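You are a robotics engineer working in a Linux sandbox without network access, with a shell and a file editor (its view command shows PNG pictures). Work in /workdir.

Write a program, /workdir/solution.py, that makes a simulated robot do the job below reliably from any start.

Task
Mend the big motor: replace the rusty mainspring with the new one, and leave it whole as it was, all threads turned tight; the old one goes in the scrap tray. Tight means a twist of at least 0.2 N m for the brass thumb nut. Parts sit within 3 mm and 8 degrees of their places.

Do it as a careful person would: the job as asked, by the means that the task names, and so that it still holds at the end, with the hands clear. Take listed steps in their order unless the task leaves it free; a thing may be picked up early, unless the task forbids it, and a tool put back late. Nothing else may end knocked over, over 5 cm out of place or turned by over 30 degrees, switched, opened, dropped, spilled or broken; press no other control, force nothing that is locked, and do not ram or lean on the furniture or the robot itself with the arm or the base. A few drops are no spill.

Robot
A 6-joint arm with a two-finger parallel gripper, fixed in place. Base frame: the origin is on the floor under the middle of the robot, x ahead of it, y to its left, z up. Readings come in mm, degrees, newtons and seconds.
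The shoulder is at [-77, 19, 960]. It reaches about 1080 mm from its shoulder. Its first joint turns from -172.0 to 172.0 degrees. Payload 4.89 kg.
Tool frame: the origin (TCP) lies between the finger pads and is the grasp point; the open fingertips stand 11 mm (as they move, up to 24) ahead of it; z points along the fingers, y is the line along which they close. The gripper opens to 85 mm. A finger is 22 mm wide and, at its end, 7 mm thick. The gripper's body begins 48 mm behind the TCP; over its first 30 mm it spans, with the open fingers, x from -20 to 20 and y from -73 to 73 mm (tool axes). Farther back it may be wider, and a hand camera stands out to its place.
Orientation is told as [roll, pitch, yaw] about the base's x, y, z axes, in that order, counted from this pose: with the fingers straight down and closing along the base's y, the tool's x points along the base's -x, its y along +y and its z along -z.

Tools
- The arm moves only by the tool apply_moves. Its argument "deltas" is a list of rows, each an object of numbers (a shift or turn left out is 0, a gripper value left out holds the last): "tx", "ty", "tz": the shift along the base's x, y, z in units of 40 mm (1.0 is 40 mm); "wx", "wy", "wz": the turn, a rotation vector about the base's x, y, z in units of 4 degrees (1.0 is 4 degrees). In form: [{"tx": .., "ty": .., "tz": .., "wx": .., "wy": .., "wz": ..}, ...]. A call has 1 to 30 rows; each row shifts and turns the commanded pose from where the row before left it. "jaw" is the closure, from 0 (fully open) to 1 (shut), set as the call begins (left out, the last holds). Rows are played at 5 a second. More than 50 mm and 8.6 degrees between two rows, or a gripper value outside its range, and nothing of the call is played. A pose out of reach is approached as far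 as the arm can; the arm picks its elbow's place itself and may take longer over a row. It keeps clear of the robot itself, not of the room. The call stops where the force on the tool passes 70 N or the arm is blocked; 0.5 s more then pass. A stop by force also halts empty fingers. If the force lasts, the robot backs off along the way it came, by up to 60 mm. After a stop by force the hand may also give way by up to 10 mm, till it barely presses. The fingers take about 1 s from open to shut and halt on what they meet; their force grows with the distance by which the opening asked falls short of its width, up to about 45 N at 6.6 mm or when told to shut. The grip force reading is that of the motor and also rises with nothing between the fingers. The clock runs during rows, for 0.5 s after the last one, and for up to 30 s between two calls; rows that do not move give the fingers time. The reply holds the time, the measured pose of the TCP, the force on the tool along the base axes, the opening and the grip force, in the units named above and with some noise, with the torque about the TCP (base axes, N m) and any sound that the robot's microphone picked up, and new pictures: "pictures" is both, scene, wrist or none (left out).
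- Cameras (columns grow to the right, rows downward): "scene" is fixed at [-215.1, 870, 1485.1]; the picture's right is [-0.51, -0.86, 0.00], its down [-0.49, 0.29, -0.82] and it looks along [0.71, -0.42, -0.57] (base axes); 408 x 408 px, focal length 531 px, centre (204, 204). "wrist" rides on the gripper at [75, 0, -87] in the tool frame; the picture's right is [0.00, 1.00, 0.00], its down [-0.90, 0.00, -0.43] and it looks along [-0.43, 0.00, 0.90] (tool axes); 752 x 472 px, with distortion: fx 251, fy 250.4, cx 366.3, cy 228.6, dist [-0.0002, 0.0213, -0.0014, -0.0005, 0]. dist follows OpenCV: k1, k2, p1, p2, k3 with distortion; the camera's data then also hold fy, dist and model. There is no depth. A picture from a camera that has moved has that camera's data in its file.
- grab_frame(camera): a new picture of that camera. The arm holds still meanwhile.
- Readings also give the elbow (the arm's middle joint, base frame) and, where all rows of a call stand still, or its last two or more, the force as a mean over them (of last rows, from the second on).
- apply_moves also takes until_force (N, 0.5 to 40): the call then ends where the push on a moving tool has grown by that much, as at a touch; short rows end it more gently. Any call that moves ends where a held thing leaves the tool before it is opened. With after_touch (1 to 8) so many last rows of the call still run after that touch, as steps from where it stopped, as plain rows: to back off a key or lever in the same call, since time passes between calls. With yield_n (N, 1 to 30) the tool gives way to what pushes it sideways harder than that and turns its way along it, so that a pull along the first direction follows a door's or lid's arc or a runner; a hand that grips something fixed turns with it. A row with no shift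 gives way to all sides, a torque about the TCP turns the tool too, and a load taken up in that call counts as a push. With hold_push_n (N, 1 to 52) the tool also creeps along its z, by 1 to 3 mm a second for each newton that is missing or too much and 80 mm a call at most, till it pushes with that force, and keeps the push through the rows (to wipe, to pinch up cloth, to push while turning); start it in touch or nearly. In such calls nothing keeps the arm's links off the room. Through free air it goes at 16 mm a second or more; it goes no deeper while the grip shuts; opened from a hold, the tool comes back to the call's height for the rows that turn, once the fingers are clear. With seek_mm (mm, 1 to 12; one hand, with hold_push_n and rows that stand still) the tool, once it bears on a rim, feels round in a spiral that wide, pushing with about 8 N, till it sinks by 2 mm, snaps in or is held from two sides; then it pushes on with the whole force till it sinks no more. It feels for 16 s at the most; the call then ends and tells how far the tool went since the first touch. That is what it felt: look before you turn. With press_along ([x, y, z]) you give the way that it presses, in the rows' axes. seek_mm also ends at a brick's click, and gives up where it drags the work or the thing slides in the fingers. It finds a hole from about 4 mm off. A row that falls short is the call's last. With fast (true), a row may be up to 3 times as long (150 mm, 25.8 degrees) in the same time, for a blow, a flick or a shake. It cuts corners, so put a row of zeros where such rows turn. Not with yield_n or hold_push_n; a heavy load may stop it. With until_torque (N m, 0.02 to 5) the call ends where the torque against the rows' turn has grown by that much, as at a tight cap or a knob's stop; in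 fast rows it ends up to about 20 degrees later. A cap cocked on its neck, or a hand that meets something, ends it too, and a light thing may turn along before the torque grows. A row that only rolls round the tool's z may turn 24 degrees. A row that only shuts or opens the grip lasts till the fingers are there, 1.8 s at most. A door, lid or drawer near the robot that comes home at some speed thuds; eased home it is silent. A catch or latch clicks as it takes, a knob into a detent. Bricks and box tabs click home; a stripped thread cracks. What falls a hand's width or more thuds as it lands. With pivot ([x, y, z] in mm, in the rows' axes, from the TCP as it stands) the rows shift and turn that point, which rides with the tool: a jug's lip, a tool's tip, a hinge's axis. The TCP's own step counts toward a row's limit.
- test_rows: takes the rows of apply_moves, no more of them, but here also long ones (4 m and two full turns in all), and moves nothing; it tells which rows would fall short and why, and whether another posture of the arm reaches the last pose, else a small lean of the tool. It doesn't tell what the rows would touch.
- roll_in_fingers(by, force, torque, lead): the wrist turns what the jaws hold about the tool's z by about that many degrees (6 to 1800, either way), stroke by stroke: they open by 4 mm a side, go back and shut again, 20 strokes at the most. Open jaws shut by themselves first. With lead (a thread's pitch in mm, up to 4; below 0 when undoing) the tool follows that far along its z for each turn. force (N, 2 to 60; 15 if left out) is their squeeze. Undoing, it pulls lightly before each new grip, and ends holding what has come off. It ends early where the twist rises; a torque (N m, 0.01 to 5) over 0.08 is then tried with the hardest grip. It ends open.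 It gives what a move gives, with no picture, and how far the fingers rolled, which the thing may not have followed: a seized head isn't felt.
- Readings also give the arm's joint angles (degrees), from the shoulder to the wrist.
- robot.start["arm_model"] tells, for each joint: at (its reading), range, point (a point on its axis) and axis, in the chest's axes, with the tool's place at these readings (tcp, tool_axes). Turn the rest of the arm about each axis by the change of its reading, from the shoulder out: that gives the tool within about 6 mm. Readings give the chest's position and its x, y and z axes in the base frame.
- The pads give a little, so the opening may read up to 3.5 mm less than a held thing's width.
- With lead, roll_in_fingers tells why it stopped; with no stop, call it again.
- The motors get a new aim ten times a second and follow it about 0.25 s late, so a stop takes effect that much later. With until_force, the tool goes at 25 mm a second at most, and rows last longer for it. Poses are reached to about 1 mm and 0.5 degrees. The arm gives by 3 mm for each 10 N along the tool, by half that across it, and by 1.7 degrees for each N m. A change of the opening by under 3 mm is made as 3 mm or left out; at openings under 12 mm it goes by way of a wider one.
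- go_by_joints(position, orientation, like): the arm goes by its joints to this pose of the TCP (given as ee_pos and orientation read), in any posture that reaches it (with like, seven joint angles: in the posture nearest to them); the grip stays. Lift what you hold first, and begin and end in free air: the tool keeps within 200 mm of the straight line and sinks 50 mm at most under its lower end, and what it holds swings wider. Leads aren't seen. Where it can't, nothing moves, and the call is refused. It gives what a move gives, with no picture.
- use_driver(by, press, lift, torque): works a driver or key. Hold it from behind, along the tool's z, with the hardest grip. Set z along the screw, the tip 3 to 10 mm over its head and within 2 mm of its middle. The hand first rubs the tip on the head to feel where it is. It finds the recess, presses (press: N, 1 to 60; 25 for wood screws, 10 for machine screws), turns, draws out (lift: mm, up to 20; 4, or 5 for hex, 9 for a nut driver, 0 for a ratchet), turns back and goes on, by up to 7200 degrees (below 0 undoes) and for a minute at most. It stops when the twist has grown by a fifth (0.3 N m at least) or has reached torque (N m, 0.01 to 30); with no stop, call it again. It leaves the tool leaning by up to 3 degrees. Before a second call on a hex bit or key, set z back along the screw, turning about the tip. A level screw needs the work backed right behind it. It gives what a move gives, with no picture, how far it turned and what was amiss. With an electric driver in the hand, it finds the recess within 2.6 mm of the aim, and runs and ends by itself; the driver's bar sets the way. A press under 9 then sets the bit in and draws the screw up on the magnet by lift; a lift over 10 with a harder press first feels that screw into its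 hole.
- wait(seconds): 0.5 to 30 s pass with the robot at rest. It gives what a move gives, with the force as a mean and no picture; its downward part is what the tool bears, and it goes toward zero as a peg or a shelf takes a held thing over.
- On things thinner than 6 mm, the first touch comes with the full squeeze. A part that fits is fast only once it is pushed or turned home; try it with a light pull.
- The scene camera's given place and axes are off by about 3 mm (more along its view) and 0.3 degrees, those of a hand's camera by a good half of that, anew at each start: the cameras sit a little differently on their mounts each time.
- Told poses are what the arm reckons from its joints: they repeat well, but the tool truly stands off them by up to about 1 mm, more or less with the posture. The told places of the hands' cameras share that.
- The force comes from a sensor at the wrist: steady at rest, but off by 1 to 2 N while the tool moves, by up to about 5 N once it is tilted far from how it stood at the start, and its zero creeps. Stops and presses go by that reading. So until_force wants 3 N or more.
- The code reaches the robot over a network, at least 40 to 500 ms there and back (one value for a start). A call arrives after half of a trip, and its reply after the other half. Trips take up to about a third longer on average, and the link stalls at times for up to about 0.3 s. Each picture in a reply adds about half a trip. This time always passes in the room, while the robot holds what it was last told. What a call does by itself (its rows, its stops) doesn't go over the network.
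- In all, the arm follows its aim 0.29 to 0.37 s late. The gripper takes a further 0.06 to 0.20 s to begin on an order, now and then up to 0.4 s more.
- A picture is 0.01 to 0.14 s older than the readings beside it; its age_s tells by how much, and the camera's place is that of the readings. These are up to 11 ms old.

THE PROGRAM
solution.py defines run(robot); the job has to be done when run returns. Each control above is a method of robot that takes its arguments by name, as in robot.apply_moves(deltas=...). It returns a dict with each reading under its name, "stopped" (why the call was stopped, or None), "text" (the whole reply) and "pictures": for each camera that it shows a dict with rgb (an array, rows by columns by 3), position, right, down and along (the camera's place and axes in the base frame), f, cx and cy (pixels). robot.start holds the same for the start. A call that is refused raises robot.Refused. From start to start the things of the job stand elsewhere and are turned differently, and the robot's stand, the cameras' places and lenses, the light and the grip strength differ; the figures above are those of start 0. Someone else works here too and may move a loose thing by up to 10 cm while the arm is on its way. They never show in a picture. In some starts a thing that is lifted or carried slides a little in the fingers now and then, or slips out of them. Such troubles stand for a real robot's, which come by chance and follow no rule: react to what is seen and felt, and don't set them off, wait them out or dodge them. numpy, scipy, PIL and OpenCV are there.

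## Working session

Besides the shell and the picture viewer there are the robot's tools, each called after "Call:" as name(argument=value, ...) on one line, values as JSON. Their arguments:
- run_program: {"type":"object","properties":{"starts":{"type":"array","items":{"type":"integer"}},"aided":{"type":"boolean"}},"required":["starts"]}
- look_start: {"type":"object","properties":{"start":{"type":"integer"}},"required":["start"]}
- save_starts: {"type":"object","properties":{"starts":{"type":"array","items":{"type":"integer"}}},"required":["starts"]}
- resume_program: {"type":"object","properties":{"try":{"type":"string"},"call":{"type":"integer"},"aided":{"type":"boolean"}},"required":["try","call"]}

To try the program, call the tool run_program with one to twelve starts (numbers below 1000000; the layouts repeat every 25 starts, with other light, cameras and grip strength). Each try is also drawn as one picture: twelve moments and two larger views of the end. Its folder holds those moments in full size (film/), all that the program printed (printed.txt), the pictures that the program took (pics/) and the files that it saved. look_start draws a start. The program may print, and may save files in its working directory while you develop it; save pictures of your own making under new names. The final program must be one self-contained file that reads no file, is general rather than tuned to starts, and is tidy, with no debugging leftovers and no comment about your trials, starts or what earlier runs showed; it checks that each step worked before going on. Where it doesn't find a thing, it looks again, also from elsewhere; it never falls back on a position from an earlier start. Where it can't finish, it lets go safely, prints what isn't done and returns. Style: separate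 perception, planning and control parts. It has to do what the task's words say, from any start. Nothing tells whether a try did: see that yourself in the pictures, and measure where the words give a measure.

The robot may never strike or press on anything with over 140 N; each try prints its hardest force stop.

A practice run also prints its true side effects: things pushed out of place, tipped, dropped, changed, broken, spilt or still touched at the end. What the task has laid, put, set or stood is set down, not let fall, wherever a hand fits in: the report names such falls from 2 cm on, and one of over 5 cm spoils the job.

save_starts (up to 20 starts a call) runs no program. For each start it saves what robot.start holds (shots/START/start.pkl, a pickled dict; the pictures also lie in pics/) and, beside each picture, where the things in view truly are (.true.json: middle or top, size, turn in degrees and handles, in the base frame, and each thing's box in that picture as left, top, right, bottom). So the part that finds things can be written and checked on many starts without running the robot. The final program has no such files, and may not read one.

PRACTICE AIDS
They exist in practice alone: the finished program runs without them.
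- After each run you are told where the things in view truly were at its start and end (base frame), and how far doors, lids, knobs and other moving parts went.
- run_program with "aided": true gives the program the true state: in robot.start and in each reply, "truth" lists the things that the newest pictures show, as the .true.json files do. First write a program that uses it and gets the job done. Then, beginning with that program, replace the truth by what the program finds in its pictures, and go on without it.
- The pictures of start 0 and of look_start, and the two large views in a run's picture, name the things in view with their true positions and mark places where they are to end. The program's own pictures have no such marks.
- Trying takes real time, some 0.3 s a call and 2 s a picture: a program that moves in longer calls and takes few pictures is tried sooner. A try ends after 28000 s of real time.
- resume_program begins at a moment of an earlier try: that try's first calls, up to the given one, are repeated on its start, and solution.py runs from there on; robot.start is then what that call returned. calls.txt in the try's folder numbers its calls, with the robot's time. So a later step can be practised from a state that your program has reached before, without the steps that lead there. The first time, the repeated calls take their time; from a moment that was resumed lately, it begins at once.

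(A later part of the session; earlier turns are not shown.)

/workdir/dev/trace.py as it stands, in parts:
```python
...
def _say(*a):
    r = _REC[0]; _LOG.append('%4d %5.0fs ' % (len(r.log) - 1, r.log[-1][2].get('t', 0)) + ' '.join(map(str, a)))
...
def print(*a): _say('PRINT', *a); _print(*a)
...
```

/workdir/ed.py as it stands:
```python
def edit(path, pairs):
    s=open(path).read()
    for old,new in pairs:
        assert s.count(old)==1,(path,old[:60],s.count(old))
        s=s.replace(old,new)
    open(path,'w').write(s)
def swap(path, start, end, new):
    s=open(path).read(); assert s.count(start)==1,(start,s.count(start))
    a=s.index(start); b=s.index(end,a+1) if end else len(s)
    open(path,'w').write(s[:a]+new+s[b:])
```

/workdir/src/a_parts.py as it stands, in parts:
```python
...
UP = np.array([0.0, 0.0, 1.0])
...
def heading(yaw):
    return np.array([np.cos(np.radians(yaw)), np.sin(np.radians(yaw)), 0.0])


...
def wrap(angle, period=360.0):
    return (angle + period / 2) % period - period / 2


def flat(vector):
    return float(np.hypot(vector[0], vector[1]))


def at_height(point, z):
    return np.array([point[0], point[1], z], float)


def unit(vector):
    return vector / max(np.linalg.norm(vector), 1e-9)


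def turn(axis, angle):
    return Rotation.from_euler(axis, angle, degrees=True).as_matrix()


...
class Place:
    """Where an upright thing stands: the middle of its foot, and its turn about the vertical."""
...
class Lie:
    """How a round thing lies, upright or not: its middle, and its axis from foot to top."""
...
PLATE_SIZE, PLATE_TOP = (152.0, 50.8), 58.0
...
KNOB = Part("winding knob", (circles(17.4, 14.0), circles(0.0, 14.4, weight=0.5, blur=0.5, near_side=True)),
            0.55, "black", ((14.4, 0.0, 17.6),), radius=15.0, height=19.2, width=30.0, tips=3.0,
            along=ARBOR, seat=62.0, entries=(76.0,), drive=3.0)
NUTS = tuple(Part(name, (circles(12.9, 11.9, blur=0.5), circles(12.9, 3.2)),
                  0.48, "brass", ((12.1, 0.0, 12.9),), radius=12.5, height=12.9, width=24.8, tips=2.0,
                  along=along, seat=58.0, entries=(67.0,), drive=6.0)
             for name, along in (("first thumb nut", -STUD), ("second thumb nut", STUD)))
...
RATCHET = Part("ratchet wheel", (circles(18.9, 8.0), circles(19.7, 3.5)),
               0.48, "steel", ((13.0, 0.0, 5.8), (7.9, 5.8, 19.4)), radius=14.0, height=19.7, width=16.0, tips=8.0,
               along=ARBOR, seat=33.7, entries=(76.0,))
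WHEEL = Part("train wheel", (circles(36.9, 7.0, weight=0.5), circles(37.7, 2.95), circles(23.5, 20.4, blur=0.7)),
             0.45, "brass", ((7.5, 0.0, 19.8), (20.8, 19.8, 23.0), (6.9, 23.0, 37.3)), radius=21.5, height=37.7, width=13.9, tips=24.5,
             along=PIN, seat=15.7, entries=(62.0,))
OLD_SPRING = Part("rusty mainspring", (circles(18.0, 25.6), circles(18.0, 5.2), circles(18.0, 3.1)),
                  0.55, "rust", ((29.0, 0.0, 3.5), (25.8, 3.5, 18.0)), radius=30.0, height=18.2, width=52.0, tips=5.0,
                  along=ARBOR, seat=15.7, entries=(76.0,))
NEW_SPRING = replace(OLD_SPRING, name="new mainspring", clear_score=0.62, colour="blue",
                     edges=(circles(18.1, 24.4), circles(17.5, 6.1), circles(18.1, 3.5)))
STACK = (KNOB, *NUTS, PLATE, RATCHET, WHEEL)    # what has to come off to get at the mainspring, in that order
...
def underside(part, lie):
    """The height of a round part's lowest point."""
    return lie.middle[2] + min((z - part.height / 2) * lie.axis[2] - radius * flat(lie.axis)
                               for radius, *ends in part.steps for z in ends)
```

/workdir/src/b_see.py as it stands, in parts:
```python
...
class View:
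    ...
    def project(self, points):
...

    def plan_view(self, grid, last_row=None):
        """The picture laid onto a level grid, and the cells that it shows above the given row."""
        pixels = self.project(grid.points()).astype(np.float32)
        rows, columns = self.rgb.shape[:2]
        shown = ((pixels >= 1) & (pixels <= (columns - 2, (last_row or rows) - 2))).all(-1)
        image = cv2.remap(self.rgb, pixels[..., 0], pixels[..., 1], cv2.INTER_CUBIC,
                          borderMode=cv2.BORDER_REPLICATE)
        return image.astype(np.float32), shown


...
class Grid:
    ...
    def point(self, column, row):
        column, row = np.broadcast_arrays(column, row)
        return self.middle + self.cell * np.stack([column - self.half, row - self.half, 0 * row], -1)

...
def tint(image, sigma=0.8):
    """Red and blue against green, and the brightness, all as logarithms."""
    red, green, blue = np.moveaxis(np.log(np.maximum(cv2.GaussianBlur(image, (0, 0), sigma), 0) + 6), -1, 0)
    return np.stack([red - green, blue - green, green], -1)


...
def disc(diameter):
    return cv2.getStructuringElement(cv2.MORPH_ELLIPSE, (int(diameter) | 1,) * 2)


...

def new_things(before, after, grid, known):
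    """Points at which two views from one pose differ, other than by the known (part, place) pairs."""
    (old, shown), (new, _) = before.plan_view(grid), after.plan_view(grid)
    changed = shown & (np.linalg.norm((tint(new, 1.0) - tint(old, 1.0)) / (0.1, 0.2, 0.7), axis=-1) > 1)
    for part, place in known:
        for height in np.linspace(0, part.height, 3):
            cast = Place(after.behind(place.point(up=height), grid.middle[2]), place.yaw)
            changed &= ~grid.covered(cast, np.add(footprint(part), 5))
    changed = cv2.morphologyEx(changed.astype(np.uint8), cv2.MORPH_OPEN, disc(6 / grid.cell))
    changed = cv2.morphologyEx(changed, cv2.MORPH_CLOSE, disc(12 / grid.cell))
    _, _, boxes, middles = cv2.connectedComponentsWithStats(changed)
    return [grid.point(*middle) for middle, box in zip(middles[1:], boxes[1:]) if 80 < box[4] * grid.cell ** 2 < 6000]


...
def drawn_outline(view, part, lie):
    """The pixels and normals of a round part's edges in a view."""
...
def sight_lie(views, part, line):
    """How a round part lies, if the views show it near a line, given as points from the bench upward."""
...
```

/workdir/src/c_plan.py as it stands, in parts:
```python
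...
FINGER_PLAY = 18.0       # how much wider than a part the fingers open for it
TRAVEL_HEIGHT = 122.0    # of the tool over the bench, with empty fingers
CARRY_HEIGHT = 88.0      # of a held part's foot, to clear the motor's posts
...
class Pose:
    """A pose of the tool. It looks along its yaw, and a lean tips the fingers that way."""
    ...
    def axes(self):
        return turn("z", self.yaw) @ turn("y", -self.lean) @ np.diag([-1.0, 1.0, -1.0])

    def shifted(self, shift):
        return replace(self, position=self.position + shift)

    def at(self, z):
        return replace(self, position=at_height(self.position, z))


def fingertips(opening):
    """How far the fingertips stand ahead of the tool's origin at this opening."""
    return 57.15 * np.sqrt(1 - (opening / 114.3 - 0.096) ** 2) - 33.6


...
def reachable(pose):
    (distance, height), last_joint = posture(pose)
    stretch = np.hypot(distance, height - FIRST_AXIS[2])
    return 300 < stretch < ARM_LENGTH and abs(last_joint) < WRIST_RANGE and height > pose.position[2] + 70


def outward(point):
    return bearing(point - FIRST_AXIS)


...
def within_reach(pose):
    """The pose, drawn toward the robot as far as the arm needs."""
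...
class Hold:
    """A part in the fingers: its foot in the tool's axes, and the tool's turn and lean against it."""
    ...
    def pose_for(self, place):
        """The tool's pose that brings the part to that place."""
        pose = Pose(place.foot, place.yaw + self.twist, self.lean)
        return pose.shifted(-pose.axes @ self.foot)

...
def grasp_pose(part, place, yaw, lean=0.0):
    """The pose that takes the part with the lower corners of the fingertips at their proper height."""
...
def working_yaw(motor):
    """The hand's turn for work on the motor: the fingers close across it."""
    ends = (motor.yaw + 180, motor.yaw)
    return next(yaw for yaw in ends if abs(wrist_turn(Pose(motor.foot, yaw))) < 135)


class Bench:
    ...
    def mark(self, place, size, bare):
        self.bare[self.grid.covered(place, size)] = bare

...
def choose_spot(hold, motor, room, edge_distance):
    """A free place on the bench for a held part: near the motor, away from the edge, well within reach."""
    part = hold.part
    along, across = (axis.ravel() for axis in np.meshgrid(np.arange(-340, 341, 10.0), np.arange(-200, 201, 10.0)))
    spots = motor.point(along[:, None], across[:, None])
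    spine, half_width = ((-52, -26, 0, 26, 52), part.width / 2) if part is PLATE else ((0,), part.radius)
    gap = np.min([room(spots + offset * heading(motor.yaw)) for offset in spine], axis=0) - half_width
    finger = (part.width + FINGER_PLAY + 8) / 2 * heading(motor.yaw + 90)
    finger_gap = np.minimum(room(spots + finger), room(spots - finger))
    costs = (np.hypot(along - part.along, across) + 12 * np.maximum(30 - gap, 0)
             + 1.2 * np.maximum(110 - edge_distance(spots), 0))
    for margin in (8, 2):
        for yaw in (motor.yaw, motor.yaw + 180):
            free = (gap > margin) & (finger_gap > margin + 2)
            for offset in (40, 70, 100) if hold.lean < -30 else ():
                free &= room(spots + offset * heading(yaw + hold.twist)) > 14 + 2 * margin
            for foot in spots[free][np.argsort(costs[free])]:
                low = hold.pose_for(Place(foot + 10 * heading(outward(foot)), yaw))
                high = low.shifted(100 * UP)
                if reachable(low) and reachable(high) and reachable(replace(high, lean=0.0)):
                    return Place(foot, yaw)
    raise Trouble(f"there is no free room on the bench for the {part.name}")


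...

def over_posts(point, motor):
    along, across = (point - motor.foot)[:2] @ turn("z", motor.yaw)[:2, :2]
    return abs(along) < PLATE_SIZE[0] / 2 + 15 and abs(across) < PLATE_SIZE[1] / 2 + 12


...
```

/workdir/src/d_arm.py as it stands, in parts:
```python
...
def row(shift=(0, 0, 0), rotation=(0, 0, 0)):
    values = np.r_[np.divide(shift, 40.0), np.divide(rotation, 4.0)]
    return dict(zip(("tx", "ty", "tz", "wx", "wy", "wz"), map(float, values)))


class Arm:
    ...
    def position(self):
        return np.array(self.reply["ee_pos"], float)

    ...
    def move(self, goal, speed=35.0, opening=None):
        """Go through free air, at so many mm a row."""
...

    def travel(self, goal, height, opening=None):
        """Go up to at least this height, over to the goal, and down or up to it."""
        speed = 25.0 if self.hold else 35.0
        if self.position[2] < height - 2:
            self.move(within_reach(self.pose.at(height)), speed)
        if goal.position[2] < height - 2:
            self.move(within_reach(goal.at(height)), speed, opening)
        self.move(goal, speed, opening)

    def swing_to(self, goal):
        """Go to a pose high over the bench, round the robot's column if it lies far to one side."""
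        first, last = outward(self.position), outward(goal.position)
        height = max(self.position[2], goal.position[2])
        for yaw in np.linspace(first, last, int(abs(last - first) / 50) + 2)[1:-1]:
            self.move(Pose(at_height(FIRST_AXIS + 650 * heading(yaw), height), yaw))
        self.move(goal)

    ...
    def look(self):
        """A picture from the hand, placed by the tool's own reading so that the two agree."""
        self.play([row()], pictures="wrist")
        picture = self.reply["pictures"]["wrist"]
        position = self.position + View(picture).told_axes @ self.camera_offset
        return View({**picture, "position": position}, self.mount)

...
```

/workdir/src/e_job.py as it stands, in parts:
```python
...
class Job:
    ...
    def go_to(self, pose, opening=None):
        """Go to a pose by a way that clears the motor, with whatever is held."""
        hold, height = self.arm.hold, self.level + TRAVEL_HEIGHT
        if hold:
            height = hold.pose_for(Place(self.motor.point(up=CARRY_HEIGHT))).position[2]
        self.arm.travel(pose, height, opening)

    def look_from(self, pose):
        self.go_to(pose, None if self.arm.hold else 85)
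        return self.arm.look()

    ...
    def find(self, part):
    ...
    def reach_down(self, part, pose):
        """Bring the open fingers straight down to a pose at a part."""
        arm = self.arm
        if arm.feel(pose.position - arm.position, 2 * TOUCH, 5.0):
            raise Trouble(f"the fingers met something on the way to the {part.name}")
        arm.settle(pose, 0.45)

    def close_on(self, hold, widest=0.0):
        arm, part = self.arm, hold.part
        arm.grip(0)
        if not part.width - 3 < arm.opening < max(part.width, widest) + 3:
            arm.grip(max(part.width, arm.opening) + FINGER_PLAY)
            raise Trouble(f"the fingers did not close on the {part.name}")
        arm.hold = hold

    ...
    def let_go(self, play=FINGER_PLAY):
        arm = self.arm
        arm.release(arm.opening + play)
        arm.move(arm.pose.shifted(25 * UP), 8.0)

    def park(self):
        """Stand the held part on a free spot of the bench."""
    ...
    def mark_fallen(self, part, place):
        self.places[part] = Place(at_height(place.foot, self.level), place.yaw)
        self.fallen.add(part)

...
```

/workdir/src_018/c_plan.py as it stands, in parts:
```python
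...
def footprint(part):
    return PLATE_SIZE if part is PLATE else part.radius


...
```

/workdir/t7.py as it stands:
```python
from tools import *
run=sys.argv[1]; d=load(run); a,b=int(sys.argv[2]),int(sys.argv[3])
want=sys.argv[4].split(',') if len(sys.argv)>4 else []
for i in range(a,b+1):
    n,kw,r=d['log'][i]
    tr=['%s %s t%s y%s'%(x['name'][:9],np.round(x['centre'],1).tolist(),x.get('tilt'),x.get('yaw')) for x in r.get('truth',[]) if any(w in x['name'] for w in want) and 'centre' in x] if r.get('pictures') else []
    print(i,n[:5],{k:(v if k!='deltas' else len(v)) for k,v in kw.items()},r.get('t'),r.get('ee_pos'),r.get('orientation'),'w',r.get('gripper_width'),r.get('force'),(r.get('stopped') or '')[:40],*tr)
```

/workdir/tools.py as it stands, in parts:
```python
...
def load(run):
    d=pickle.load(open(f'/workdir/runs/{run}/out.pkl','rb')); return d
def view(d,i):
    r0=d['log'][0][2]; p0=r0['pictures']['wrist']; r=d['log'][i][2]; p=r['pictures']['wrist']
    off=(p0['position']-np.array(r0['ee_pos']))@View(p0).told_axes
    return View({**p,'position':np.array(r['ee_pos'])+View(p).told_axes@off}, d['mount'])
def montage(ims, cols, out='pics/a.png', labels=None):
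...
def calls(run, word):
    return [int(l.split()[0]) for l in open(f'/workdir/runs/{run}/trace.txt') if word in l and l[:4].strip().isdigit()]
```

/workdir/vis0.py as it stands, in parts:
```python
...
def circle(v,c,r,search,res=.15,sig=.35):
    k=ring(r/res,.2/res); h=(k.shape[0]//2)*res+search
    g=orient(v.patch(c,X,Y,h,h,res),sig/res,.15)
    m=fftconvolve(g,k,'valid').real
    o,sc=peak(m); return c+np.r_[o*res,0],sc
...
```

```bash
cd /workdir && grep -n "" runs/019_start19/trace.txt | sed -n '30,85p' | cut -d: -f2- | cut -c1-200
```

```text
  62   122s     feel ([-0.0, -0.0, -10.0] 4.00 1.00) True [496.3, 628.4, 855.5]  w 8.4
  63   123s   feel_top ( first thumb nut) -> 0.10
  70   194s     roll -780.0  [495.7, 628.3, 846.3] [-0.5, -0.1, -164.9] 37.6
  72   260s     roll -780.0  [495.9, 628.4, 849.1] [-0.7, 0.2, -164.7] 37.6
  74   311s     roll -600.0 it has come off its thread and is still held [495.4, 628.5, 856.3] [-0.1, 0.2, -164.8] 24.9
  75   312s     feel ([0.0, 0.0, 17.8] 12.00 3.00) False [495.3, 628.6, 874.2] foot (495.4 628.7 849.1 y15.20) w 24.9
  75   312s > park ()
  75   312s   choose_spot ( (540.8 583.6 761.0 y-44.94)  ) -> (413.4 654.1 761.0 y-44.94)
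  78   319s PRINT the first thumb nut slipped out of the fingers; trying again
  78   319s > recover ( the first thumb nut slipped out of the fingers)
  79   321s > take_off ( first thumb nut)
  79   321s > find ( first thumb nut)
  79   321s > find_stray ( first thumb nut)
  81   324s    new things ([422.3, 648.5, 773.0])
  87   337s    lie first thumb nut <414.5 653.6 767.7 tilt 176 to -36> fits 0.51/176 0.51/4 0.51/5 0.51/178 TRUE d=[-0.5, 0.4, -1.7] tilt 0 yaw -87.0
  87   337s > stand_up ( first thumb nut <414.5 653.6 767.7 tilt 176 to -36>)
  87   337s    stray grasp [421.1 647.1 787.5 y135.0 l25] hold lean -60.0 [-10.5, -0.0, 27.9]
  91   364s     feel ([0.0, 0.0, 88.6] 12.00 3.00) False [421.4, 647.1, 877.1] foot (406.3 662.1 856.2 y-44.80) w 24.4
  91   364s > park ()
  91   364s   choose_spot ( (540.8 583.6 761.0 y-44.94)  ) -> (413.4 654.1 761.0 y-44.94)
  94   372s     feel ([-0.0, -0.0, -37.0] 4.00 4.00) False [400.3, 666.6, 791.8] foot (413.5 653.2 768.6 y-45.23) w 24.4
  95   374s     feel ([-0.0, -0.0, -18.0] 4.00 1.00) True [400.1, 666.7, 784.4] foot (413.4 653.3 761.3 y-45.16) w 24.4
  95   374s   lower_onto ( (413.4 654.1 761.0 y-44.94)) -> 0.30
  97   378s > find_stray ( first thumb nut)
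 100   384s    new things ([413.1, 654.7, 773.0])
 106   397s    lie first thumb nut None fits 0.34/86 0.34/98 0.32/78 0.32/88 TRUE d=[-57.0, 44.1, -61.0] tilt 90 yaw -135.0
 108   409s    new things ([789.6, 644.6, 773.0] [919.7, 667.4, 773.0] [413.8, 655.3, 773.0] [866.3, 978.2, 773.0] [792.6, 1001.4, 773.0])
 114   425s    lie first thumb nut None fits 0.34/76 0.34/105 0.31/72 0.30/73 TRUE d=[-16.1, 29.0, -63.4] tilt 90 yaw -135.0
 120   449s    lie first thumb nut <768.8 643.9 780.4 tilt 83 to 35> fits 0.41/83 0.41/97 0.37/114 0.34/57 TRUE d=[-182.8, -105.9, 43.6] tilt 0 yaw -45.0
 120   449s > stand_up ( first thumb nut <768.8 643.9 780.4 tilt 83 to 35>)
 120   449s    stray grasp [762.9 640.5 795.0 y30.0 l25] hold lean 25.0 [5.4, -0.0, 27.8]
 122   464s     feel ([0.2, -0.4, -88.6] 8.00 5.00) True [763.0, 640.9, 809.2]  w 38.5
 122   464s PRINT the fingers met something on the way to the first thumb nut; trying again
 122   464s > recover ( the fingers met something on the way to the first thumb nut)
 123   466s > take_off ( first thumb nut)
 123   466s > find ( first thumb nut)
 123   466s > find_stray ( first thumb nut)
 125   471s    new things ([413.4, 654.6, 773.0] [268.1, 780.7, 773.0] [181.9, 769.1, 773.0] [328.5, 850.6, 773.0] [398.6, 969.9, 773.0] [571.7, 944.2, 773.0])
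 131   485s    lie first thumb nut None fits 0.34/85 0.34/95 0.33/88 0.33/92 TRUE d=[-56.9, 44.5, -61.6] tilt 90 yaw -135.0
 138   511s    lie first thumb nut None fits 0.24/108 0.24/72 0.22/91 0.19/95 TRUE d=[-146.3, -152.0, -69.5] tilt 90 yaw -135.0
 145   538s    lie first thumb nut None fits 0.21/87 0.20/61 0.20/119 0.19/93 TRUE d=[75.7, -192.3, 6.6] tilt 90 yaw -135.0
 147   550s    new things ([617.8, 424.7, 773.0] [413.8, 655.1, 773.0] [912.7, 897.5, 773.0] [814.7, 992.9, 773.0] [477.9, 1005.5, 773.0])
 153   566s    lie first thumb nut <605.8 425.9 788.6 tilt 106 to -87> fits 0.36/106 0.36/74 0.33/109 0.32/109 TRUE d=[-19.8, 112.1, 35.4] tilt 0 yaw -45.0
 153   566s > stand_up ( first thumb nut <605.8 425.9 788.6 tilt 106 to -87>)
 153   566s    stray grasp [605.8 419.1 803.2 y90.0 l25] hold lean -60.0 [-11.3, -0.0, 22.7]
 158   587s PRINT the fingers did not close on the first thumb nut; trying again
 158   587s > recover ( the fingers did not close on the first thumb nut)
 159   589s > take_off ( first thumb nut)
 159   589s > find ( first thumb nut)
 159   589s > find_stray ( first thumb nut)
 161   593s    new things ([412.9, 654.2, 773.0])
 167   606s    lie first thumb nut None fits 0.34/85 0.34/95 0.34/104 0.33/76 TRUE d=[-57.0, 44.2, -61.3] tilt 90 yaw -135.0
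 169   618s    new things ([600.9, 410.6, 773.0] [413.3, 655.3, 773.0] [502.2, 795.6, 773.0] [493.6, 843.5, 773.0] [909.4, 896.1, 773.0] [833.2, 983.5, 773.0] [483.4, 992.9, 773.0] [530.7, 967.7, 773.
 175   634s    lie first thumb nut <607.4 402.8 787.4 tilt 111 to 162> fits 0.36/111 0.36/69 0.36/108 0.35/72 TRUE d=[-21.4, 135.2, 36.6] tilt 0 yaw -45.0
 175   634s > stand_up ( first thumb nut <607.4 402.8 787.4 tilt 111 to 162>)
 175   634s    stray grasp [600.8 404.6 802.0 y-15.0 l25] hold lean -60.0 [-11.3, 0.0, 22.7]
```

```bash
cd /workdir && cat > t9.py <<'EOF'
from tools import *
def crops(run, k, overlay=None, half=42, scale=4):
    d=load(run); n,name,line,idx=d['lies'][k]
    part=[p for p in (*STACK,OLD_SPRING,NEW_SPRING) if p.name==name][0]
    tn={'winding knob':'black winding knob','first thumb nut':'brass thumb nut','second thumb nut':'brass thumb nut','train wheel':'brass train wheel'}.get(name,name)
    t=[x for i in idx for x in d['log'][i][2]['truth'] if x['name']==tn and 'centre' in x]
    t=min(t,key=lambda x:flat(np.array(x['centre'])-line[0]))
    ims=[]
    for i in idx:
        v=view(d,i); c=v.project(np.array(t['centre']))
        M=np.array([[scale,0,(half-c[0])*scale],[0,scale,(half-c[1])*scale]])
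        im=cv2.warpAffine(v.rgb,M,(2*half*scale,)*2,flags=cv2.INTER_CUBIC)
        if overlay is not None:
            px,_=drawn_outline(v,part,overlay)
            for p in px: cv2.circle(im,tuple(np.round(M@np.r_[p,1]).astype(int)),1,(255,0,0),-1)
        ims.append(im)
    return ims,t
if __name__=='__main__':
    ims=[]
    for run,k in [('019_start19',0),('019_start19',1),('019_start14',0)]:
        a,t=crops(run,k); ims+=a; print(t)
    montage(ims,3)
EOF
python3 t9.py
```

```text
{'name': 'brass thumb nut', 'centre': [414.0, 654.0, 766.0], 'size': [25.0, 25.0, 13.0], 'yaw': -87.0, 'tilt': 0, 'foot_top_z': [760.0, 773.0]}
{'name': 'brass thumb nut', 'centre': [413.0, 653.0, 772.0], 'size': [25.0, 25.0, 13.0], 'yaw': -135.0, 'tilt': 90, 'foot_top_z': [754.0, 790.0]}
{'name': 'black winding knob', 'centre': [657.0, 611.0, 769.0], 'size': [30.0, 30.0, 19.0], 'yaw': -7.0, 'tilt': 0, 'foot_top_z': [760.0, 779.0]}
```

View /workdir/pics/a.png

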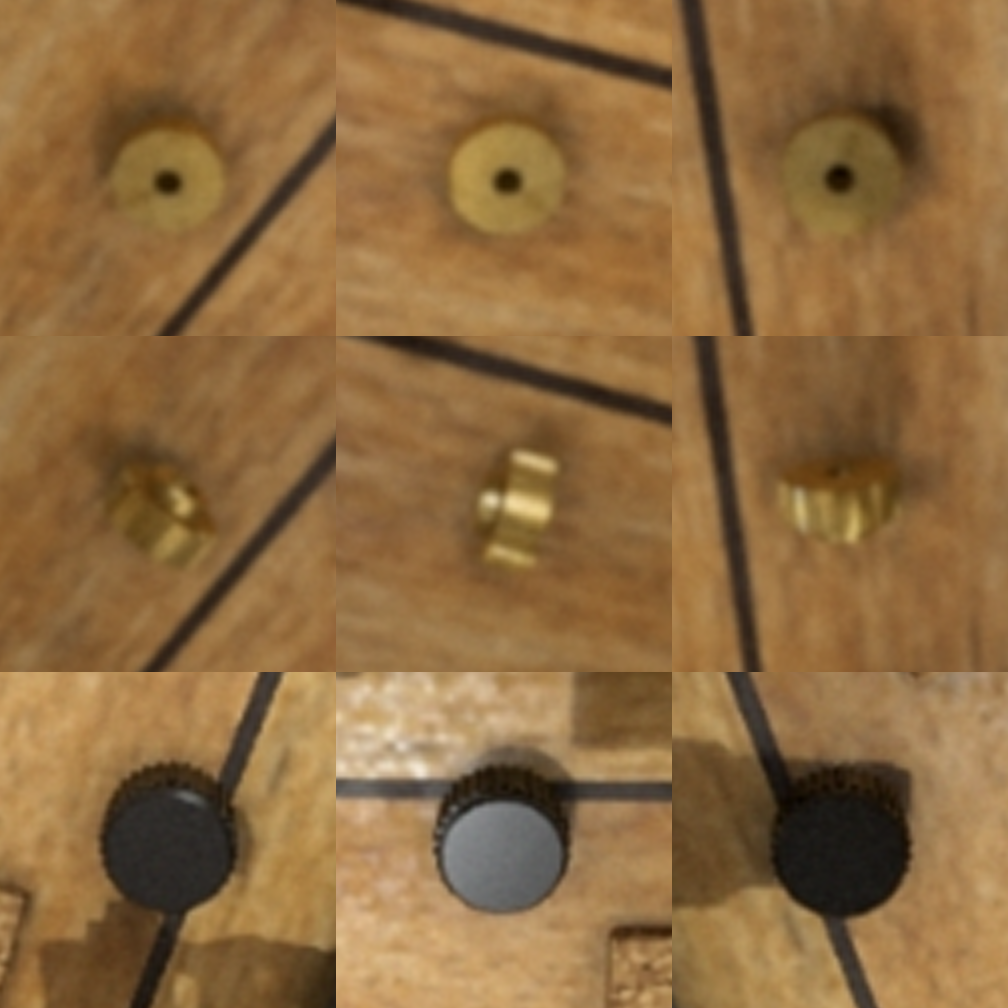

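```bash
cd /workdir && head -20 runs/019_start19/trace.txt | cut -c1-160; cat > t10.py <<'EOF'
from tools import *
run='019_start19'; d=load(run)
pics=[i for i,l in enumerate(d['log']) if 'wrist' in (l[2].get('pictures') or {})]
ims=[]
for b in (108,125):
    pb=np.array(d['log'][b][2]['ee_pos'])
    a=min([i for i in pics if i<b-20 and i<70],key=lambda i:np.linalg.norm(np.array(d['log'][i][2]['ee_pos'])-pb))
    print(a,b,d['log'][a][2]['ee_pos'],pb,d['log'][a][2]['orientation'],d['log'][b][2]['orientation'],d['log'][a][2]['joint angles'],d['log'][b][2]['joint angles'])
    ims+=[view(d,a).rgb,view(d,b).rgb]
montage(ims,2)
EOF
python3 t10.py
```

```text
   4     6s   sight_motor ( (543.1 574.4 760.0 y135.00)) -> (541.8 583.7 760.0 y-44.59)
  14    28s   fit_mount ((     ) (541.8 583.7 760.0 y-44.59)) -> ([0.7, -0.1, -0.0, 0.1, -0.0, 0.1] (541.0 583.7 760.0 y-44.92))
  19    40s     feel ([-0.0, -0.0, -24.0] 4.00 1.00) True [564.6, 560.8, 842.5]  w 9.9
  20    42s   feel_top ( top plate) -> 0.91
  24    51s   survey
  24    51s   sight_tray ( [541.0, 583.7, 761.0] 0.20) -> None
  26    56s   survey
  26    56s   sight_tray ( [541.0, 583.7, 761.0] 0.20) -> (747.6 368.8 761.0 y135.00)
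  28    59s   survey
  28    59s   sight_tray ( [541.0, 583.7, 761.0] 0.20) -> (745.8 369.9 761.0 y136.33)
  28    59s > find ( new mainspring)
  30    62s   survey
  30    62s   sight_tray ( [541.0, 583.7, 761.0] 0.20) -> None
  32    67s    sight new mainspring score 0.87 moved [0.2, -1.4, 0.0] yaw 0.00 TRUE d=[0.2, 0.4, -1.1] tilt 0 yaw -110.0
  32    67s > take_off ( winding knob)
  34    71s   motor (541.0 583.8 761.0 y-44.92)
  38    80s     feel ([-0.0, -0.0, -10.0] 4.00 1.00) True [523.8, 600.3, 865.9]  w 8.4
  39    80s   feel_top ( winding knob) -> 0.20
  47    92s     ! heard: pop
  47    92s     feel ([0.0, 0.0, 25.7] 30.00 3.00) False [524.0, 601.0, 874.9] foot (523.9 601.0 849.1 y-44.90) w 29.9
28 108 [533.5, 574.4, 1020.0] [ 533.5  575.2 1020.1] [-0.2, 0.1, 50.6] [0.0, 0.0, 50.6] [40.2, 34.9, 0.0, 61.9, 96.8, 90.2, -10.4] [40.2, 34.9, 0.0, 61.9, 96.8, 90.0, -10.4]
34 125 [512.6, 611.8, 900.9] [513.7 612.3 901.8] [0.0, -0.2, 135.1] [0.1, -0.2, 135.0] [43.3, 41.4, 0.0, 68.8, 110.2, 89.8, -91.7] [43.3, 41.6, 0.0, 68.4, 109.9, 89.8, -91.8]
```

View /workdir/pics/a.png

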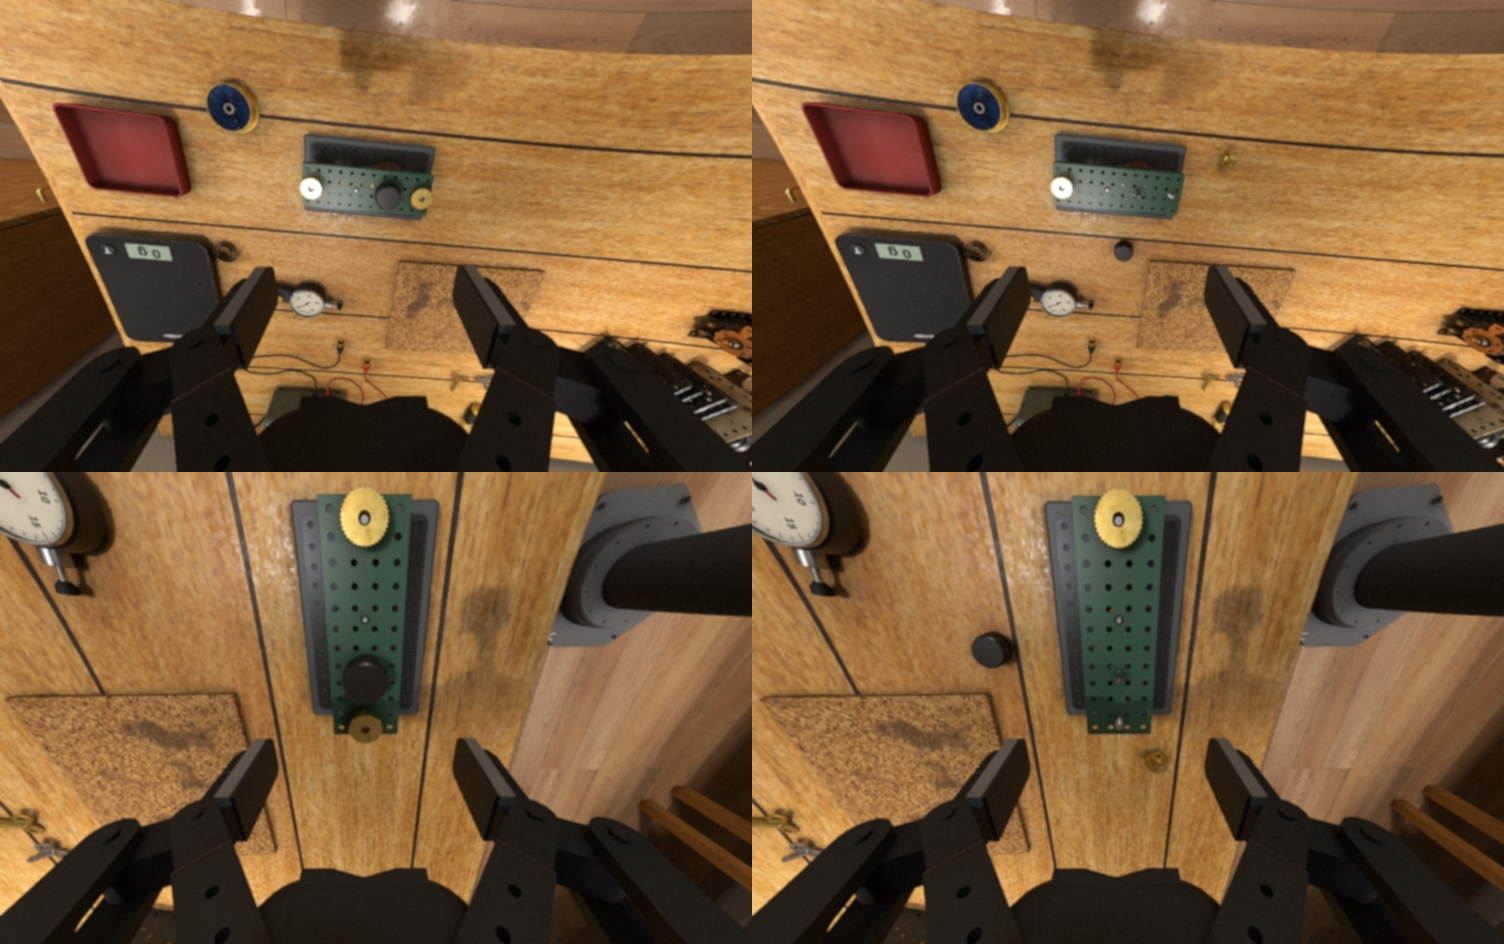

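```bash
cd /workdir && python3 - <<'EOF'
from ed import *
swap('src/d_arm.py', "    def travel(self, goal, height, opening=None):", "    def swing_to(self, goal):", '''    def travel(self, goal, height, opening=None):
        """Go up to at least this height, over to the goal, and down or up to it; the hand turns upright."""
        speed = 25.0 if self.hold else 35.0
        if self.position[2] < height - 2:
            self.move(within_reach(self.pose.at(height)), speed)
        over = goal.at(max(height, goal.position[2]))
        if max(abs(self.pose.lean), abs(goal.lean)) > 4 and abs(wrap(goal.yaw - self.pose.yaw)) > 10:
            for pose in (self.pose, over):
                self.move(within_reach(replace(pose, lean=0.0)), speed, opening)
        if goal.position[2] < height - 2:
            self.move(within_reach(over), speed, opening)
        self.move(goal, speed, opening)

''')
edit('src/e_job.py', [("height = hold.pose_for(Place(self.motor.point(up=CARRY_HEIGHT))).position[2]",
 "height = hold.pose_for(Place(self.motor.point(up=CARRY_HEIGHT + abs(hold.lean) / 2))).position[2]")])
edit('src/c_plan.py', [("""            for offset in (40, 70, 100) if hold.lean < -30 else ():
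                free &= room(spots + offset * heading(yaw + hold.twist)) > 14 + 2 * margin
""", """            for offset in range(40, 221, 30) if hold.lean < -30 else ():
                under_hand = spots + offset * heading(yaw + hold.twist)
                free &= room(under_hand) > 14 + 2 * margin if offset <= 100 else ~over_posts(under_hand, motor, 45)
"""),
("""def over_posts(point, motor):
    along, across = (point - motor.foot)[:2] @ turn("z", motor.yaw)[:2, :2]
    return abs(along) < PLATE_SIZE[0] / 2 + 15 and abs(across) < PLATE_SIZE[1] / 2 + 12
""", """def over_posts(points, motor, margin=14.0):
    local = (points - motor.foot)[..., :2] @ turn("z", motor.yaw)[:2, :2]
    return (np.abs(local) < np.divide(PLATE_SIZE, 2) + margin).all(-1)
""")])
swap('src/b_see.py', "def new_things(before, after, grid, known):", "    for part, place in known:", '''def new_things(before, after, grid, known):
    """Points at which two views from one pose differ, other than by the known (part, place) pairs."""
    old, new = (tint(view.rgb.astype(np.float32)) for view in (before, after))
    new -= np.median(new - old, axis=(0, 1))
    excess = np.maximum(new - cv2.dilate(old, disc(5)), cv2.erode(old, disc(5)) - new).clip(0)
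    change, shown = after.plan_view(grid, image=np.linalg.norm(excess / (0.07, 0.14, 0.5), axis=-1))
    changed = shown & (change > 1)
''')
edit('src/b_see.py', [('''    def plan_view(self, grid, last_row=None):
        """The picture laid onto a level grid, and the cells that it shows above the given row."""''',
'''    def plan_view(self, grid, last_row=None, image=None):
        """The picture, or an image made from it, laid onto a level grid; and the cells shown above a row."""'''),
("""        image = cv2.remap(self.rgb, pixels[..., 0], pixels[..., 1], cv2.INTER_CUBIC,
                          borderMode=cv2.BORDER_REPLICATE)
        return image.astype(np.float32), shown""",
"""        plan = cv2.remap(self.rgb if image is None else image, pixels[..., 0], pixels[..., 1], cv2.INTER_CUBIC,
                         borderMode=cv2.BORDER_REPLICATE)
        return plan.astype(np.float32), shown""")])
EOF
cat > dev/lay.py <<'EOF'

# practice only: lay each round part on its side and photograph it
def _lay(job, part):
    arm = job.arm
    place = job.find(part)
    job.bench.mark(place, np.add(footprint(part), 18), bare=True)
    ways = []
    room = job.room(without=part)
    for yaw in (135, -45, 105, -15, 165, -75, 45):
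        g = grasp_pose(part, place, yaw, 25)
        if reachable(g) and reachable(g.at(job.level + TRAVEL_HEIGHT)):
            side = (part.width + FINGER_PLAY) / 2; hand = Place(place.foot, yaw)
            fingers = [hand.point(x, s * (side + y)) for x in (-9, 9) for y in (4, 12) for s in (-1, 1)]
            ways.append((np.maximum(5 - room(fingers), 0).sum() + 100 * sum(over_posts(g.position - k * heading(yaw), job.motor, 35) for k in (50, 100, 150)), len(ways), g))
    grasp = min(ways)[2]
    lie = Lie(place.point(up=part.height / 2), UP)
    pose = replace(grasp, lean=-60.0); R = pose.axes @ grasp.axes.T
    car = Lie(pose.position + R @ (lie.middle - grasp.position), R @ UP)
    along = pose.axes[:, 2]
    tips = pose.position[2] + fingertips(part.width) * along[2] - 11 * flat(along)
    foot = at_height(car.middle, min(tips, underside(part, car)))
    hold = Hold(part, (foot - pose.position) @ pose.axes, working_yaw(job.motor) - job.motor.yaw, -60.0)
    job.go_to(grasp.at(job.level + TRAVEL_HEIGHT), part.width + FINGER_PLAY)
    job.reach_down(part, grasp); job.close_on(hold); del job.places[part]
    arm.move(arm.pose.shifted(80 * UP))
    job.park()
    job.mark_fallen(part, job.places[part])
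    p = job.places[part].foot
    line = np.array([at_height(p, job.level + h) for h in np.arange(4, 85, 1.5)])
    above = at_height(p, job.level + TRAVEL_HEIGHT)
    for k, rec in enumerate(job.records[:2]):
        job.look_from(rec.pose); _say('RECORD', k, part.name)
    views = [job.look_from(within_reach(Pose(above, outward(above) + s))) for s in (110, 0, -110)]
    sight_lie(views, part, line)
    for s in (-90, -45, 0, 45, 90):
        yaw = outward(above) + s
        pose = within_reach(Pose(at_height(p, job.level + 85) + 45 * heading(yaw), yaw))
        arm.move(pose); arm.look(); _say('CLOSE', part.name)
def _steps(self):
    return ([("prepare", self.prepare, NEW_SPRING)] + [("off", self.take_off, part) for part in STACK]
            + [("lay", lambda part: _try(self, part), part) for part in (KNOB, NUTS[0], RATCHET, WHEEL, NEW_SPRING)])
def _try(job, part):
    try: _lay(job, part)
    except Trouble as t:
        print('lay failed', t)
        if job.arm.hold: job.let_go()
Job.steps = _steps
EOF
./build.sh trace lay && python3 -c "import solution"
```

```text
(no output)
```

Call:
run_program(starts=[3,23], aided=true)

```text
start 3: the program ran to its end; ended at 1298 s after 338 calls; force stops 0; side effects: none; picture: runs/020_start3/film.png
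truly, at the start (base frame, mm): new mainspring middle [697.0, 513.0, 769.0], turned -120.0 degrees; brass train wheel middle [620.0, 645.0, 795.0], turned -45.0 degrees; green top plate middle [612.0, 654.0, 812.0], turned -45.0 degrees; brass thumb nut middle [567.0, 699.0, 824.0], turned -45.0 degrees; brass thumb nut middle [657.0, 609.0, 824.0], turned -45.0 degrees; black winding knob middle [595.0, 671.0, 832.0], turned -45.0 degrees; rusty mainspring middle [595.0, 671.0, 785.0], turned -45.0 degrees; scrap tray top [820.0, 438.0, 764.0], turned -45.0 degrees
truly, at the end (base frame, mm): new mainspring middle [700.0, 424.0, 769.0], turned 30.0 degrees; ratchet wheel middle [427.0, 693.0, 770.0], turned 178.0 degrees; brass train wheel middle [612.0, 493.0, 776.0], turned -64.0 degrees; green top plate middle [400.0, 809.0, 766.0], turned -45.0 degrees; brass thumb nut middle [475.0, 646.0, 773.0], turned -136.0 degrees; brass thumb nut middle [739.0, 569.0, 766.0], turned 52.0 degrees; black winding knob middle [561.0, 783.0, 769.0], turned -40.0 degrees; rusty mainspring middle [595.0, 671.0, 785.0], turned -45.0 degrees; scrap tray top [820.0, 438.0, 764.0], turned -45.0 degrees; big clockwork motor middle [612.0, 654.0, 798.0], turned -45.0 degrees; zero button middle [845.0, 711.0, 783.0], slid to -0.0 (shut 0.0, open 3.0); tachometer spindle middle [791.0, 794.0, 770.0], turned to -0.0 degrees (shut 0.0, open 360.0); hand tachometer middle [834.0, 728.0, 772.0], turned 123.0 degrees; broken mainspring middle [855.0, 603.0, 764.0], turned -45.0 degrees; scrap tray middle [820.0, 438.0, 772.0], turned -45.0 degrees; cork work board middle [640.0, 944.0, 764.0], turned -44.0 degrees
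truly, parts that move: tachometer spindle turns from 0 (shut) to 360 (open) degrees: -0 at the start, -0 to -0 on the way, -0 at the end; tachometer pointer turns from 0 (shut) to 270 (open) degrees: 0 at the start, 0 to 0 on the way, 0 at the end; zero button slides from 0 (shut) to 3 (open) mm: -0 at the start, -0 to -0 on the way, -0 at the end; kitchen scale tare button slides from 0 (shut) to 2 (open) mm: -0 at the start, -0 to -0 on the way, -0 at the end; smooth black clockwork motor winding square turns from 0 (shut) to -360 (open) degrees: 0 at the start, 0 to 0 on the way, 0 at the end; smooth black clockwork motor drive shaft turns from 0 (shut) to 360 (open) degrees: 0 at the start, 0 to 0 on the way, 0 at the end; electric motor reversing lever turns from 0 (shut) to 28 (open) degrees: 0 at the start, 0 to 0 on the way, 0 at the end; smooth black motor brake lever turns from 0 (shut) to -22 (open) degrees: 0 at the start, 0 to 0 on the way, 0 at the end
lay failed the fingers did not close on the winding knob
The motor is mended.

start 23: the program ran to its end; ended at 1228 s after 350 calls; force stops 0; side effects: none; picture: runs/020_start23/film.png
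truly, at the start (base frame, mm): new mainspring middle [521.0, 525.0, 769.0], turned 2.0 degrees; brass train wheel middle [620.0, 575.0, 795.0], turned -45.0 degrees; green top plate middle [612.0, 583.0, 812.0], turned -45.0 degrees; brass thumb nut middle [567.0, 628.0, 824.0], turned -45.0 degrees; brass thumb nut middle [657.0, 538.0, 824.0], turned -45.0 degrees; black winding knob middle [595.0, 600.0, 832.0], turned -45.0 degrees; rusty mainspring middle [595.0, 600.0, 785.0], turned -45.0 degrees; scrap tray top [820.0, 368.0, 764.0], turned -45.0 degrees
truly, at the end (base frame, mm): new mainspring middle [593.0, 456.0, 769.0], turned 3.0 degrees; ratchet wheel middle [501.0, 644.0, 770.0], turned -48.0 degrees; brass train wheel middle [684.0, 381.0, 776.0], turned -63.0 degrees; green top plate middle [413.0, 754.0, 766.0], turned -45.0 degrees; brass thumb nut middle [384.0, 681.0, 773.0], turned -135.0 degrees; brass thumb nut middle [683.0, 456.0, 766.0], turned 52.0 degrees; black winding knob middle [427.0, 641.0, 774.0], turned -135.0 degrees; rusty mainspring middle [595.0, 600.0, 785.0], turned -45.0 degrees; scrap tray top [820.0, 368.0, 764.0], turned -45.0 degrees; big clockwork motor middle [612.0, 583.0, 798.0], turned -45.0 degrees; zero button middle [845.0, 640.0, 783.0], slid to -0.0 (shut 0.0, open 3.0); tachometer spindle middle [791.0, 723.0, 770.0], turned to -0.0 degrees (shut 0.0, open 360.0); hand tachometer middle [834.0, 657.0, 772.0], turned 123.0 degrees; broken mainspring middle [855.0, 533.0, 764.0], turned -45.0 degrees; scrap tray middle [820.0, 368.0, 772.0], turned -45.0 degrees; cork work board middle [640.0, 873.0, 764.0], turned -44.0 degrees
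truly, parts that move: zero button slides from 0 (shut) to 3 (open) mm: -0 at the start, -0 to -0 on the way, -0 at the end; tachometer spindle turns from 0 (shut) to 360 (open) degrees: -0 at the start, -0 to -0 on the way, -0 at the end; tachometer pointer turns from 0 (shut) to 270 (open) degrees: 0 at the start, 0 to 0 on the way, 0 at the end; smooth black clockwork motor winding square turns from 0 (shut) to -360 (open) degrees: 0 at the start, 0 to 0 on the way, 0 at the end; smooth black clockwork motor drive shaft turns from 0 (shut) to 360 (open) degrees: 0 at the start, 0 to 0 on the way, 0 at the end; kitchen scale tare button slides from 0 (shut) to 2 (open) mm: -0 at the start, -0 to -0 on the way, -0 at the end; electric motor reversing lever turns from 0 (shut) to 28 (open) degrees: 0 at the start, 0 to 0 on the way, 0 at the end; smooth black motor brake lever turns from 0 (shut) to -22 (open) degrees: 0 at the start, 0 to 0 on the way, 0 at the end
the top plate slipped out of the fingers; trying again
lay failed the fingers did not close on the ratchet wheel
The motor is mended.
```

```bash
cd /workdir; for s in 3 23; do grep -n "lie \|lower_onto\|PRINT\|! [^h]" runs/020_start$s/trace.txt | tail -12 | cut -c1-190; done; python3 t7.py 020_start3 $(( $(grep 'lay failed' runs/020_start3/trace.txt | awk '{print $1}') - 8 )) $(grep 'lay failed' runs/020_start3/trace.txt | awk '{print $1}') knob | cut -c1-200
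cat > t11.py <<'EOF'
from tools import *
TN={'winding knob':'black winding knob','first thumb nut':'brass thumb nut','second thumb nut':'brass thumb nut','train wheel':'brass train wheel'}
def closeups(run,name):
    d=load(run); idx=calls(run,'CLOSE '+name)
    t=[x for i in idx for x in d['log'][i][2]['truth'] if x['name']==TN.get(name,name) and 'centre' in x]
    t=min(t,key=lambda x:flat(np.array(x['centre'])-d['log'][idx[0]][2]['ee_pos']))
    return d,idx,t
def crop(v,c,half=45,size=300):
    """virtual camera looking straight at c"""
    z=unit(c-v.origin); x=unit(np.cross(z,v.axes[:,1]*-1)); x=x*np.sign(x@v.axes[:,0]); y=np.cross(z,x)
    a=np.linspace(-half,half,size); P=c+a[None,:,None]*x+a[:,None,None]*y
    px=v.project(P).astype(np.float32)
    return cv2.remap(v.rgb,px[...,0],px[...,1],cv2.INTER_CUBIC)
if __name__=='__main__':
    ims=[]
    for run,name,h in [('020_start23','winding knob',25),('020_start23','first thumb nut',20),('020_start3','ratchet wheel',22),('020_start3','train wheel',32)]:
        d,idx,t=closeups(run,name); print(t)
        ims+=[crop(view(d,i),np.array(t['centre']),h) for i in idx]
    montage(ims,5)
EOF
python3 t11.py
```

```text
79: 146   742s   lower_onto ( (519.6 604.2 760.1 y-45.04)) -> 0.15
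91: 167   797s   lower_onto ( (604.5 505.4 760.1 y-45.06)) -> -0.29
96: 181   834s PRINT lay failed the fingers did not close on the winding knob
103: 200   894s   lower_onto ( (477.3 647.0 760.1 y-45.06)) -> -0.41
106: 213   930s    lie first thumb nut None fits 0.29/63 0.29/88 0.28/116 0.24/98 TRUE d=[-17.6, -7.9, -39.6] tilt 90 yaw -136.0
118: 235   991s   lower_onto ( (435.0 689.4 760.1 y-45.06)) -> -0.00
121: 248  1027s    lie ratchet wheel <427.6 692.4 771.8 tilt 111 to 124> fits 0.37/111 0.31/99 0.28/126 0.25/169 TRUE d=[-0.6, 0.6, -1.8] tilt 110 yaw 178.0
133: 274  1096s   lower_onto ( (604.5 505.4 760.1 y-45.06)) -> -0.35
136: 287  1132s    lie train wheel <611.9 493.2 776.0 tilt 58 to 142> fits 0.40/58 0.40/58 0.32/122 0.28/143 TRUE d=[0.1, -0.2, -0.0] tilt 57 yaw -64.0
148: 311  1209s   lower_onto ( (675.1 448.8 760.1 y134.94)) -> -1.70
151: 326  1253s    lie new mainspring <699.7 423.9 769.0 tilt 179 to -155> fits 0.67/179 0.67/179 0.67/175 0.66/176 TRUE d=[0.3, 0.1, -0.0] tilt 180 yaw 30.0
157: 336  1291s PRINT The motor is mended.
85: 157   732s   lower_onto ( (462.9 590.6 760.8 y-45.00)) -> 0.55
97: 177   779s   lower_onto ( (746.0 491.3 760.8 y-44.97)) -> -1.09
106: 199   836s   lower_onto ( (427.7 639.7 760.8 y-44.97)) -> -1.32
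109: 212   868s    lie winding knob <427.7 639.8 774.4 tilt 92 to -46> fits 0.64/92 0.64/88 0.53/101 0.43/154 TRUE d=[-0.7, 1.2, -0.4] tilt 90 yaw -135.0
121: 242   946s   lower_onto ( (385.3 682.1 760.8 y-44.97)) -> -1.30
124: 255   978s    lie first thumb nut <394.1 696.3 791.6 tilt 100 to -135> fits 0.38/100 0.37/117 0.36/114 0.33/94 TRUE d=[-10.1, -15.3, -18.6] tilt 90 yaw -135.0
132: 272  1018s PRINT lay failed the fingers did not close on the ratchet wheel
139: 285  1050s   lower_onto ( (675.3 392.3 760.8 y-44.97)) -> -0.04
142: 298  1081s    lie train wheel None fits 0.36/58 0.28/86 0.26/85 0.25/130 TRUE d=[-0.1, 0.2, 0.3] tilt 57 yaw -63.0
154: 325  1157s   lower_onto ( (618.7 434.7 760.8 y-44.97)) -> -2.91
157: 338  1188s    lie new mainspring <593.5 456.5 769.0 tilt 178 to 30> fits 0.61/178 0.61/177 0.61/178 0.61/178 TRUE d=[-0.5, -0.5, 0.0] tilt 180 yaw 3.0
163: 348  1222s PRINT The motor is mended.
173 apply {'deltas': 11, 'jaw': 0.0} 811.1 [505.3, 760.0, 881.3] [-0.1, -0.2, 134.8] w 84.8 [-0.1, -0.7, -0.3] 
174 apply {'deltas': 1, 'pictures': 'wrist'} 812.3 [505.4, 759.9, 881.5] [-0.1, -0.3, 134.8] w 84.8 [0.0, -0.5, -0.4]  black win [505.0, 760.0, 769.0] t0 y-45.0
175 apply {'deltas': 2, 'jaw': 0.43529411764705883} 814.2 [505.4, 759.9, 881.5] [-0.1, -0.3, 134.8] w 48.0 [-0.1, -0.7, -0.1] 
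176 apply {'deltas': 24, 'jaw': 0.43529411764705883} 820.0 [498.7, 762.5, 881.6] [0.2, 0.3, -15.0] w 48.0 [0.7, -0.1, 0.3] 
177 apply {'deltas': 7, 'jaw': 0.43529411764705883} 822.5 [497.2, 761.7, 882.8] [-0.2, -25.0, -14.9] w 48.0 [0.7, 0.0, -0.3] 
178 apply {'deltas': 19, 'until_force': 8.0} 827.4 [497.4, 761.5, 787.3] [-0.2, -25.0, -15.0] w 48.0 [0.9, -0.3, -0.2] 
179 apply {'deltas': 2} 829.0 [497.7, 761.4, 788.0] [-0.2, -25.0, -15.0] w 48.0 [0.7, -0.1, 0.1] 
180 apply {'deltas': 3, 'jaw': 1.0} 831.2 [497.5, 761.5, 787.9] [-0.2, -25.0, -14.9] w 0.0 [0.9, -0.1, 0.0] 
181 apply {'deltas': 3, 'jaw': 0.43529411764705883} 833.7 [497.6, 761.5, 787.9] [-0.2, -25.0, -14.9] w 48.0 [0.8, -0.1, 0.0] 
{'name': 'black winding knob', 'centre': [427.0, 641.0, 774.0], 'size': [30.0, 30.0, 19.0], 'yaw': -135.0, 'tilt': 90, 'foot_top_z': [756.0, 793.0]}
{'name': 'brass thumb nut', 'centre': [384.0, 681.0, 773.0], 'size': [25.0, 25.0, 13.0], 'yaw': -135.0, 'tilt': 90, 'foot_top_z': [757.0, 788.0]}
{'name': 'ratchet wheel', 'centre': [427.0, 693.0, 770.0], 'size': [26.0, 26.0, 20.0], 'yaw': 178.0, 'tilt': 110, 'foot_top_z': [751.0, 790.0]}
{'name': 'brass train wheel', 'centre': [612.0, 493.0, 776.0], 'size': [41.0, 41.0, 38.0], 'yaw': -64.0, 'tilt': 57, 'foot_top_z': [745.0, 807.0]}
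```

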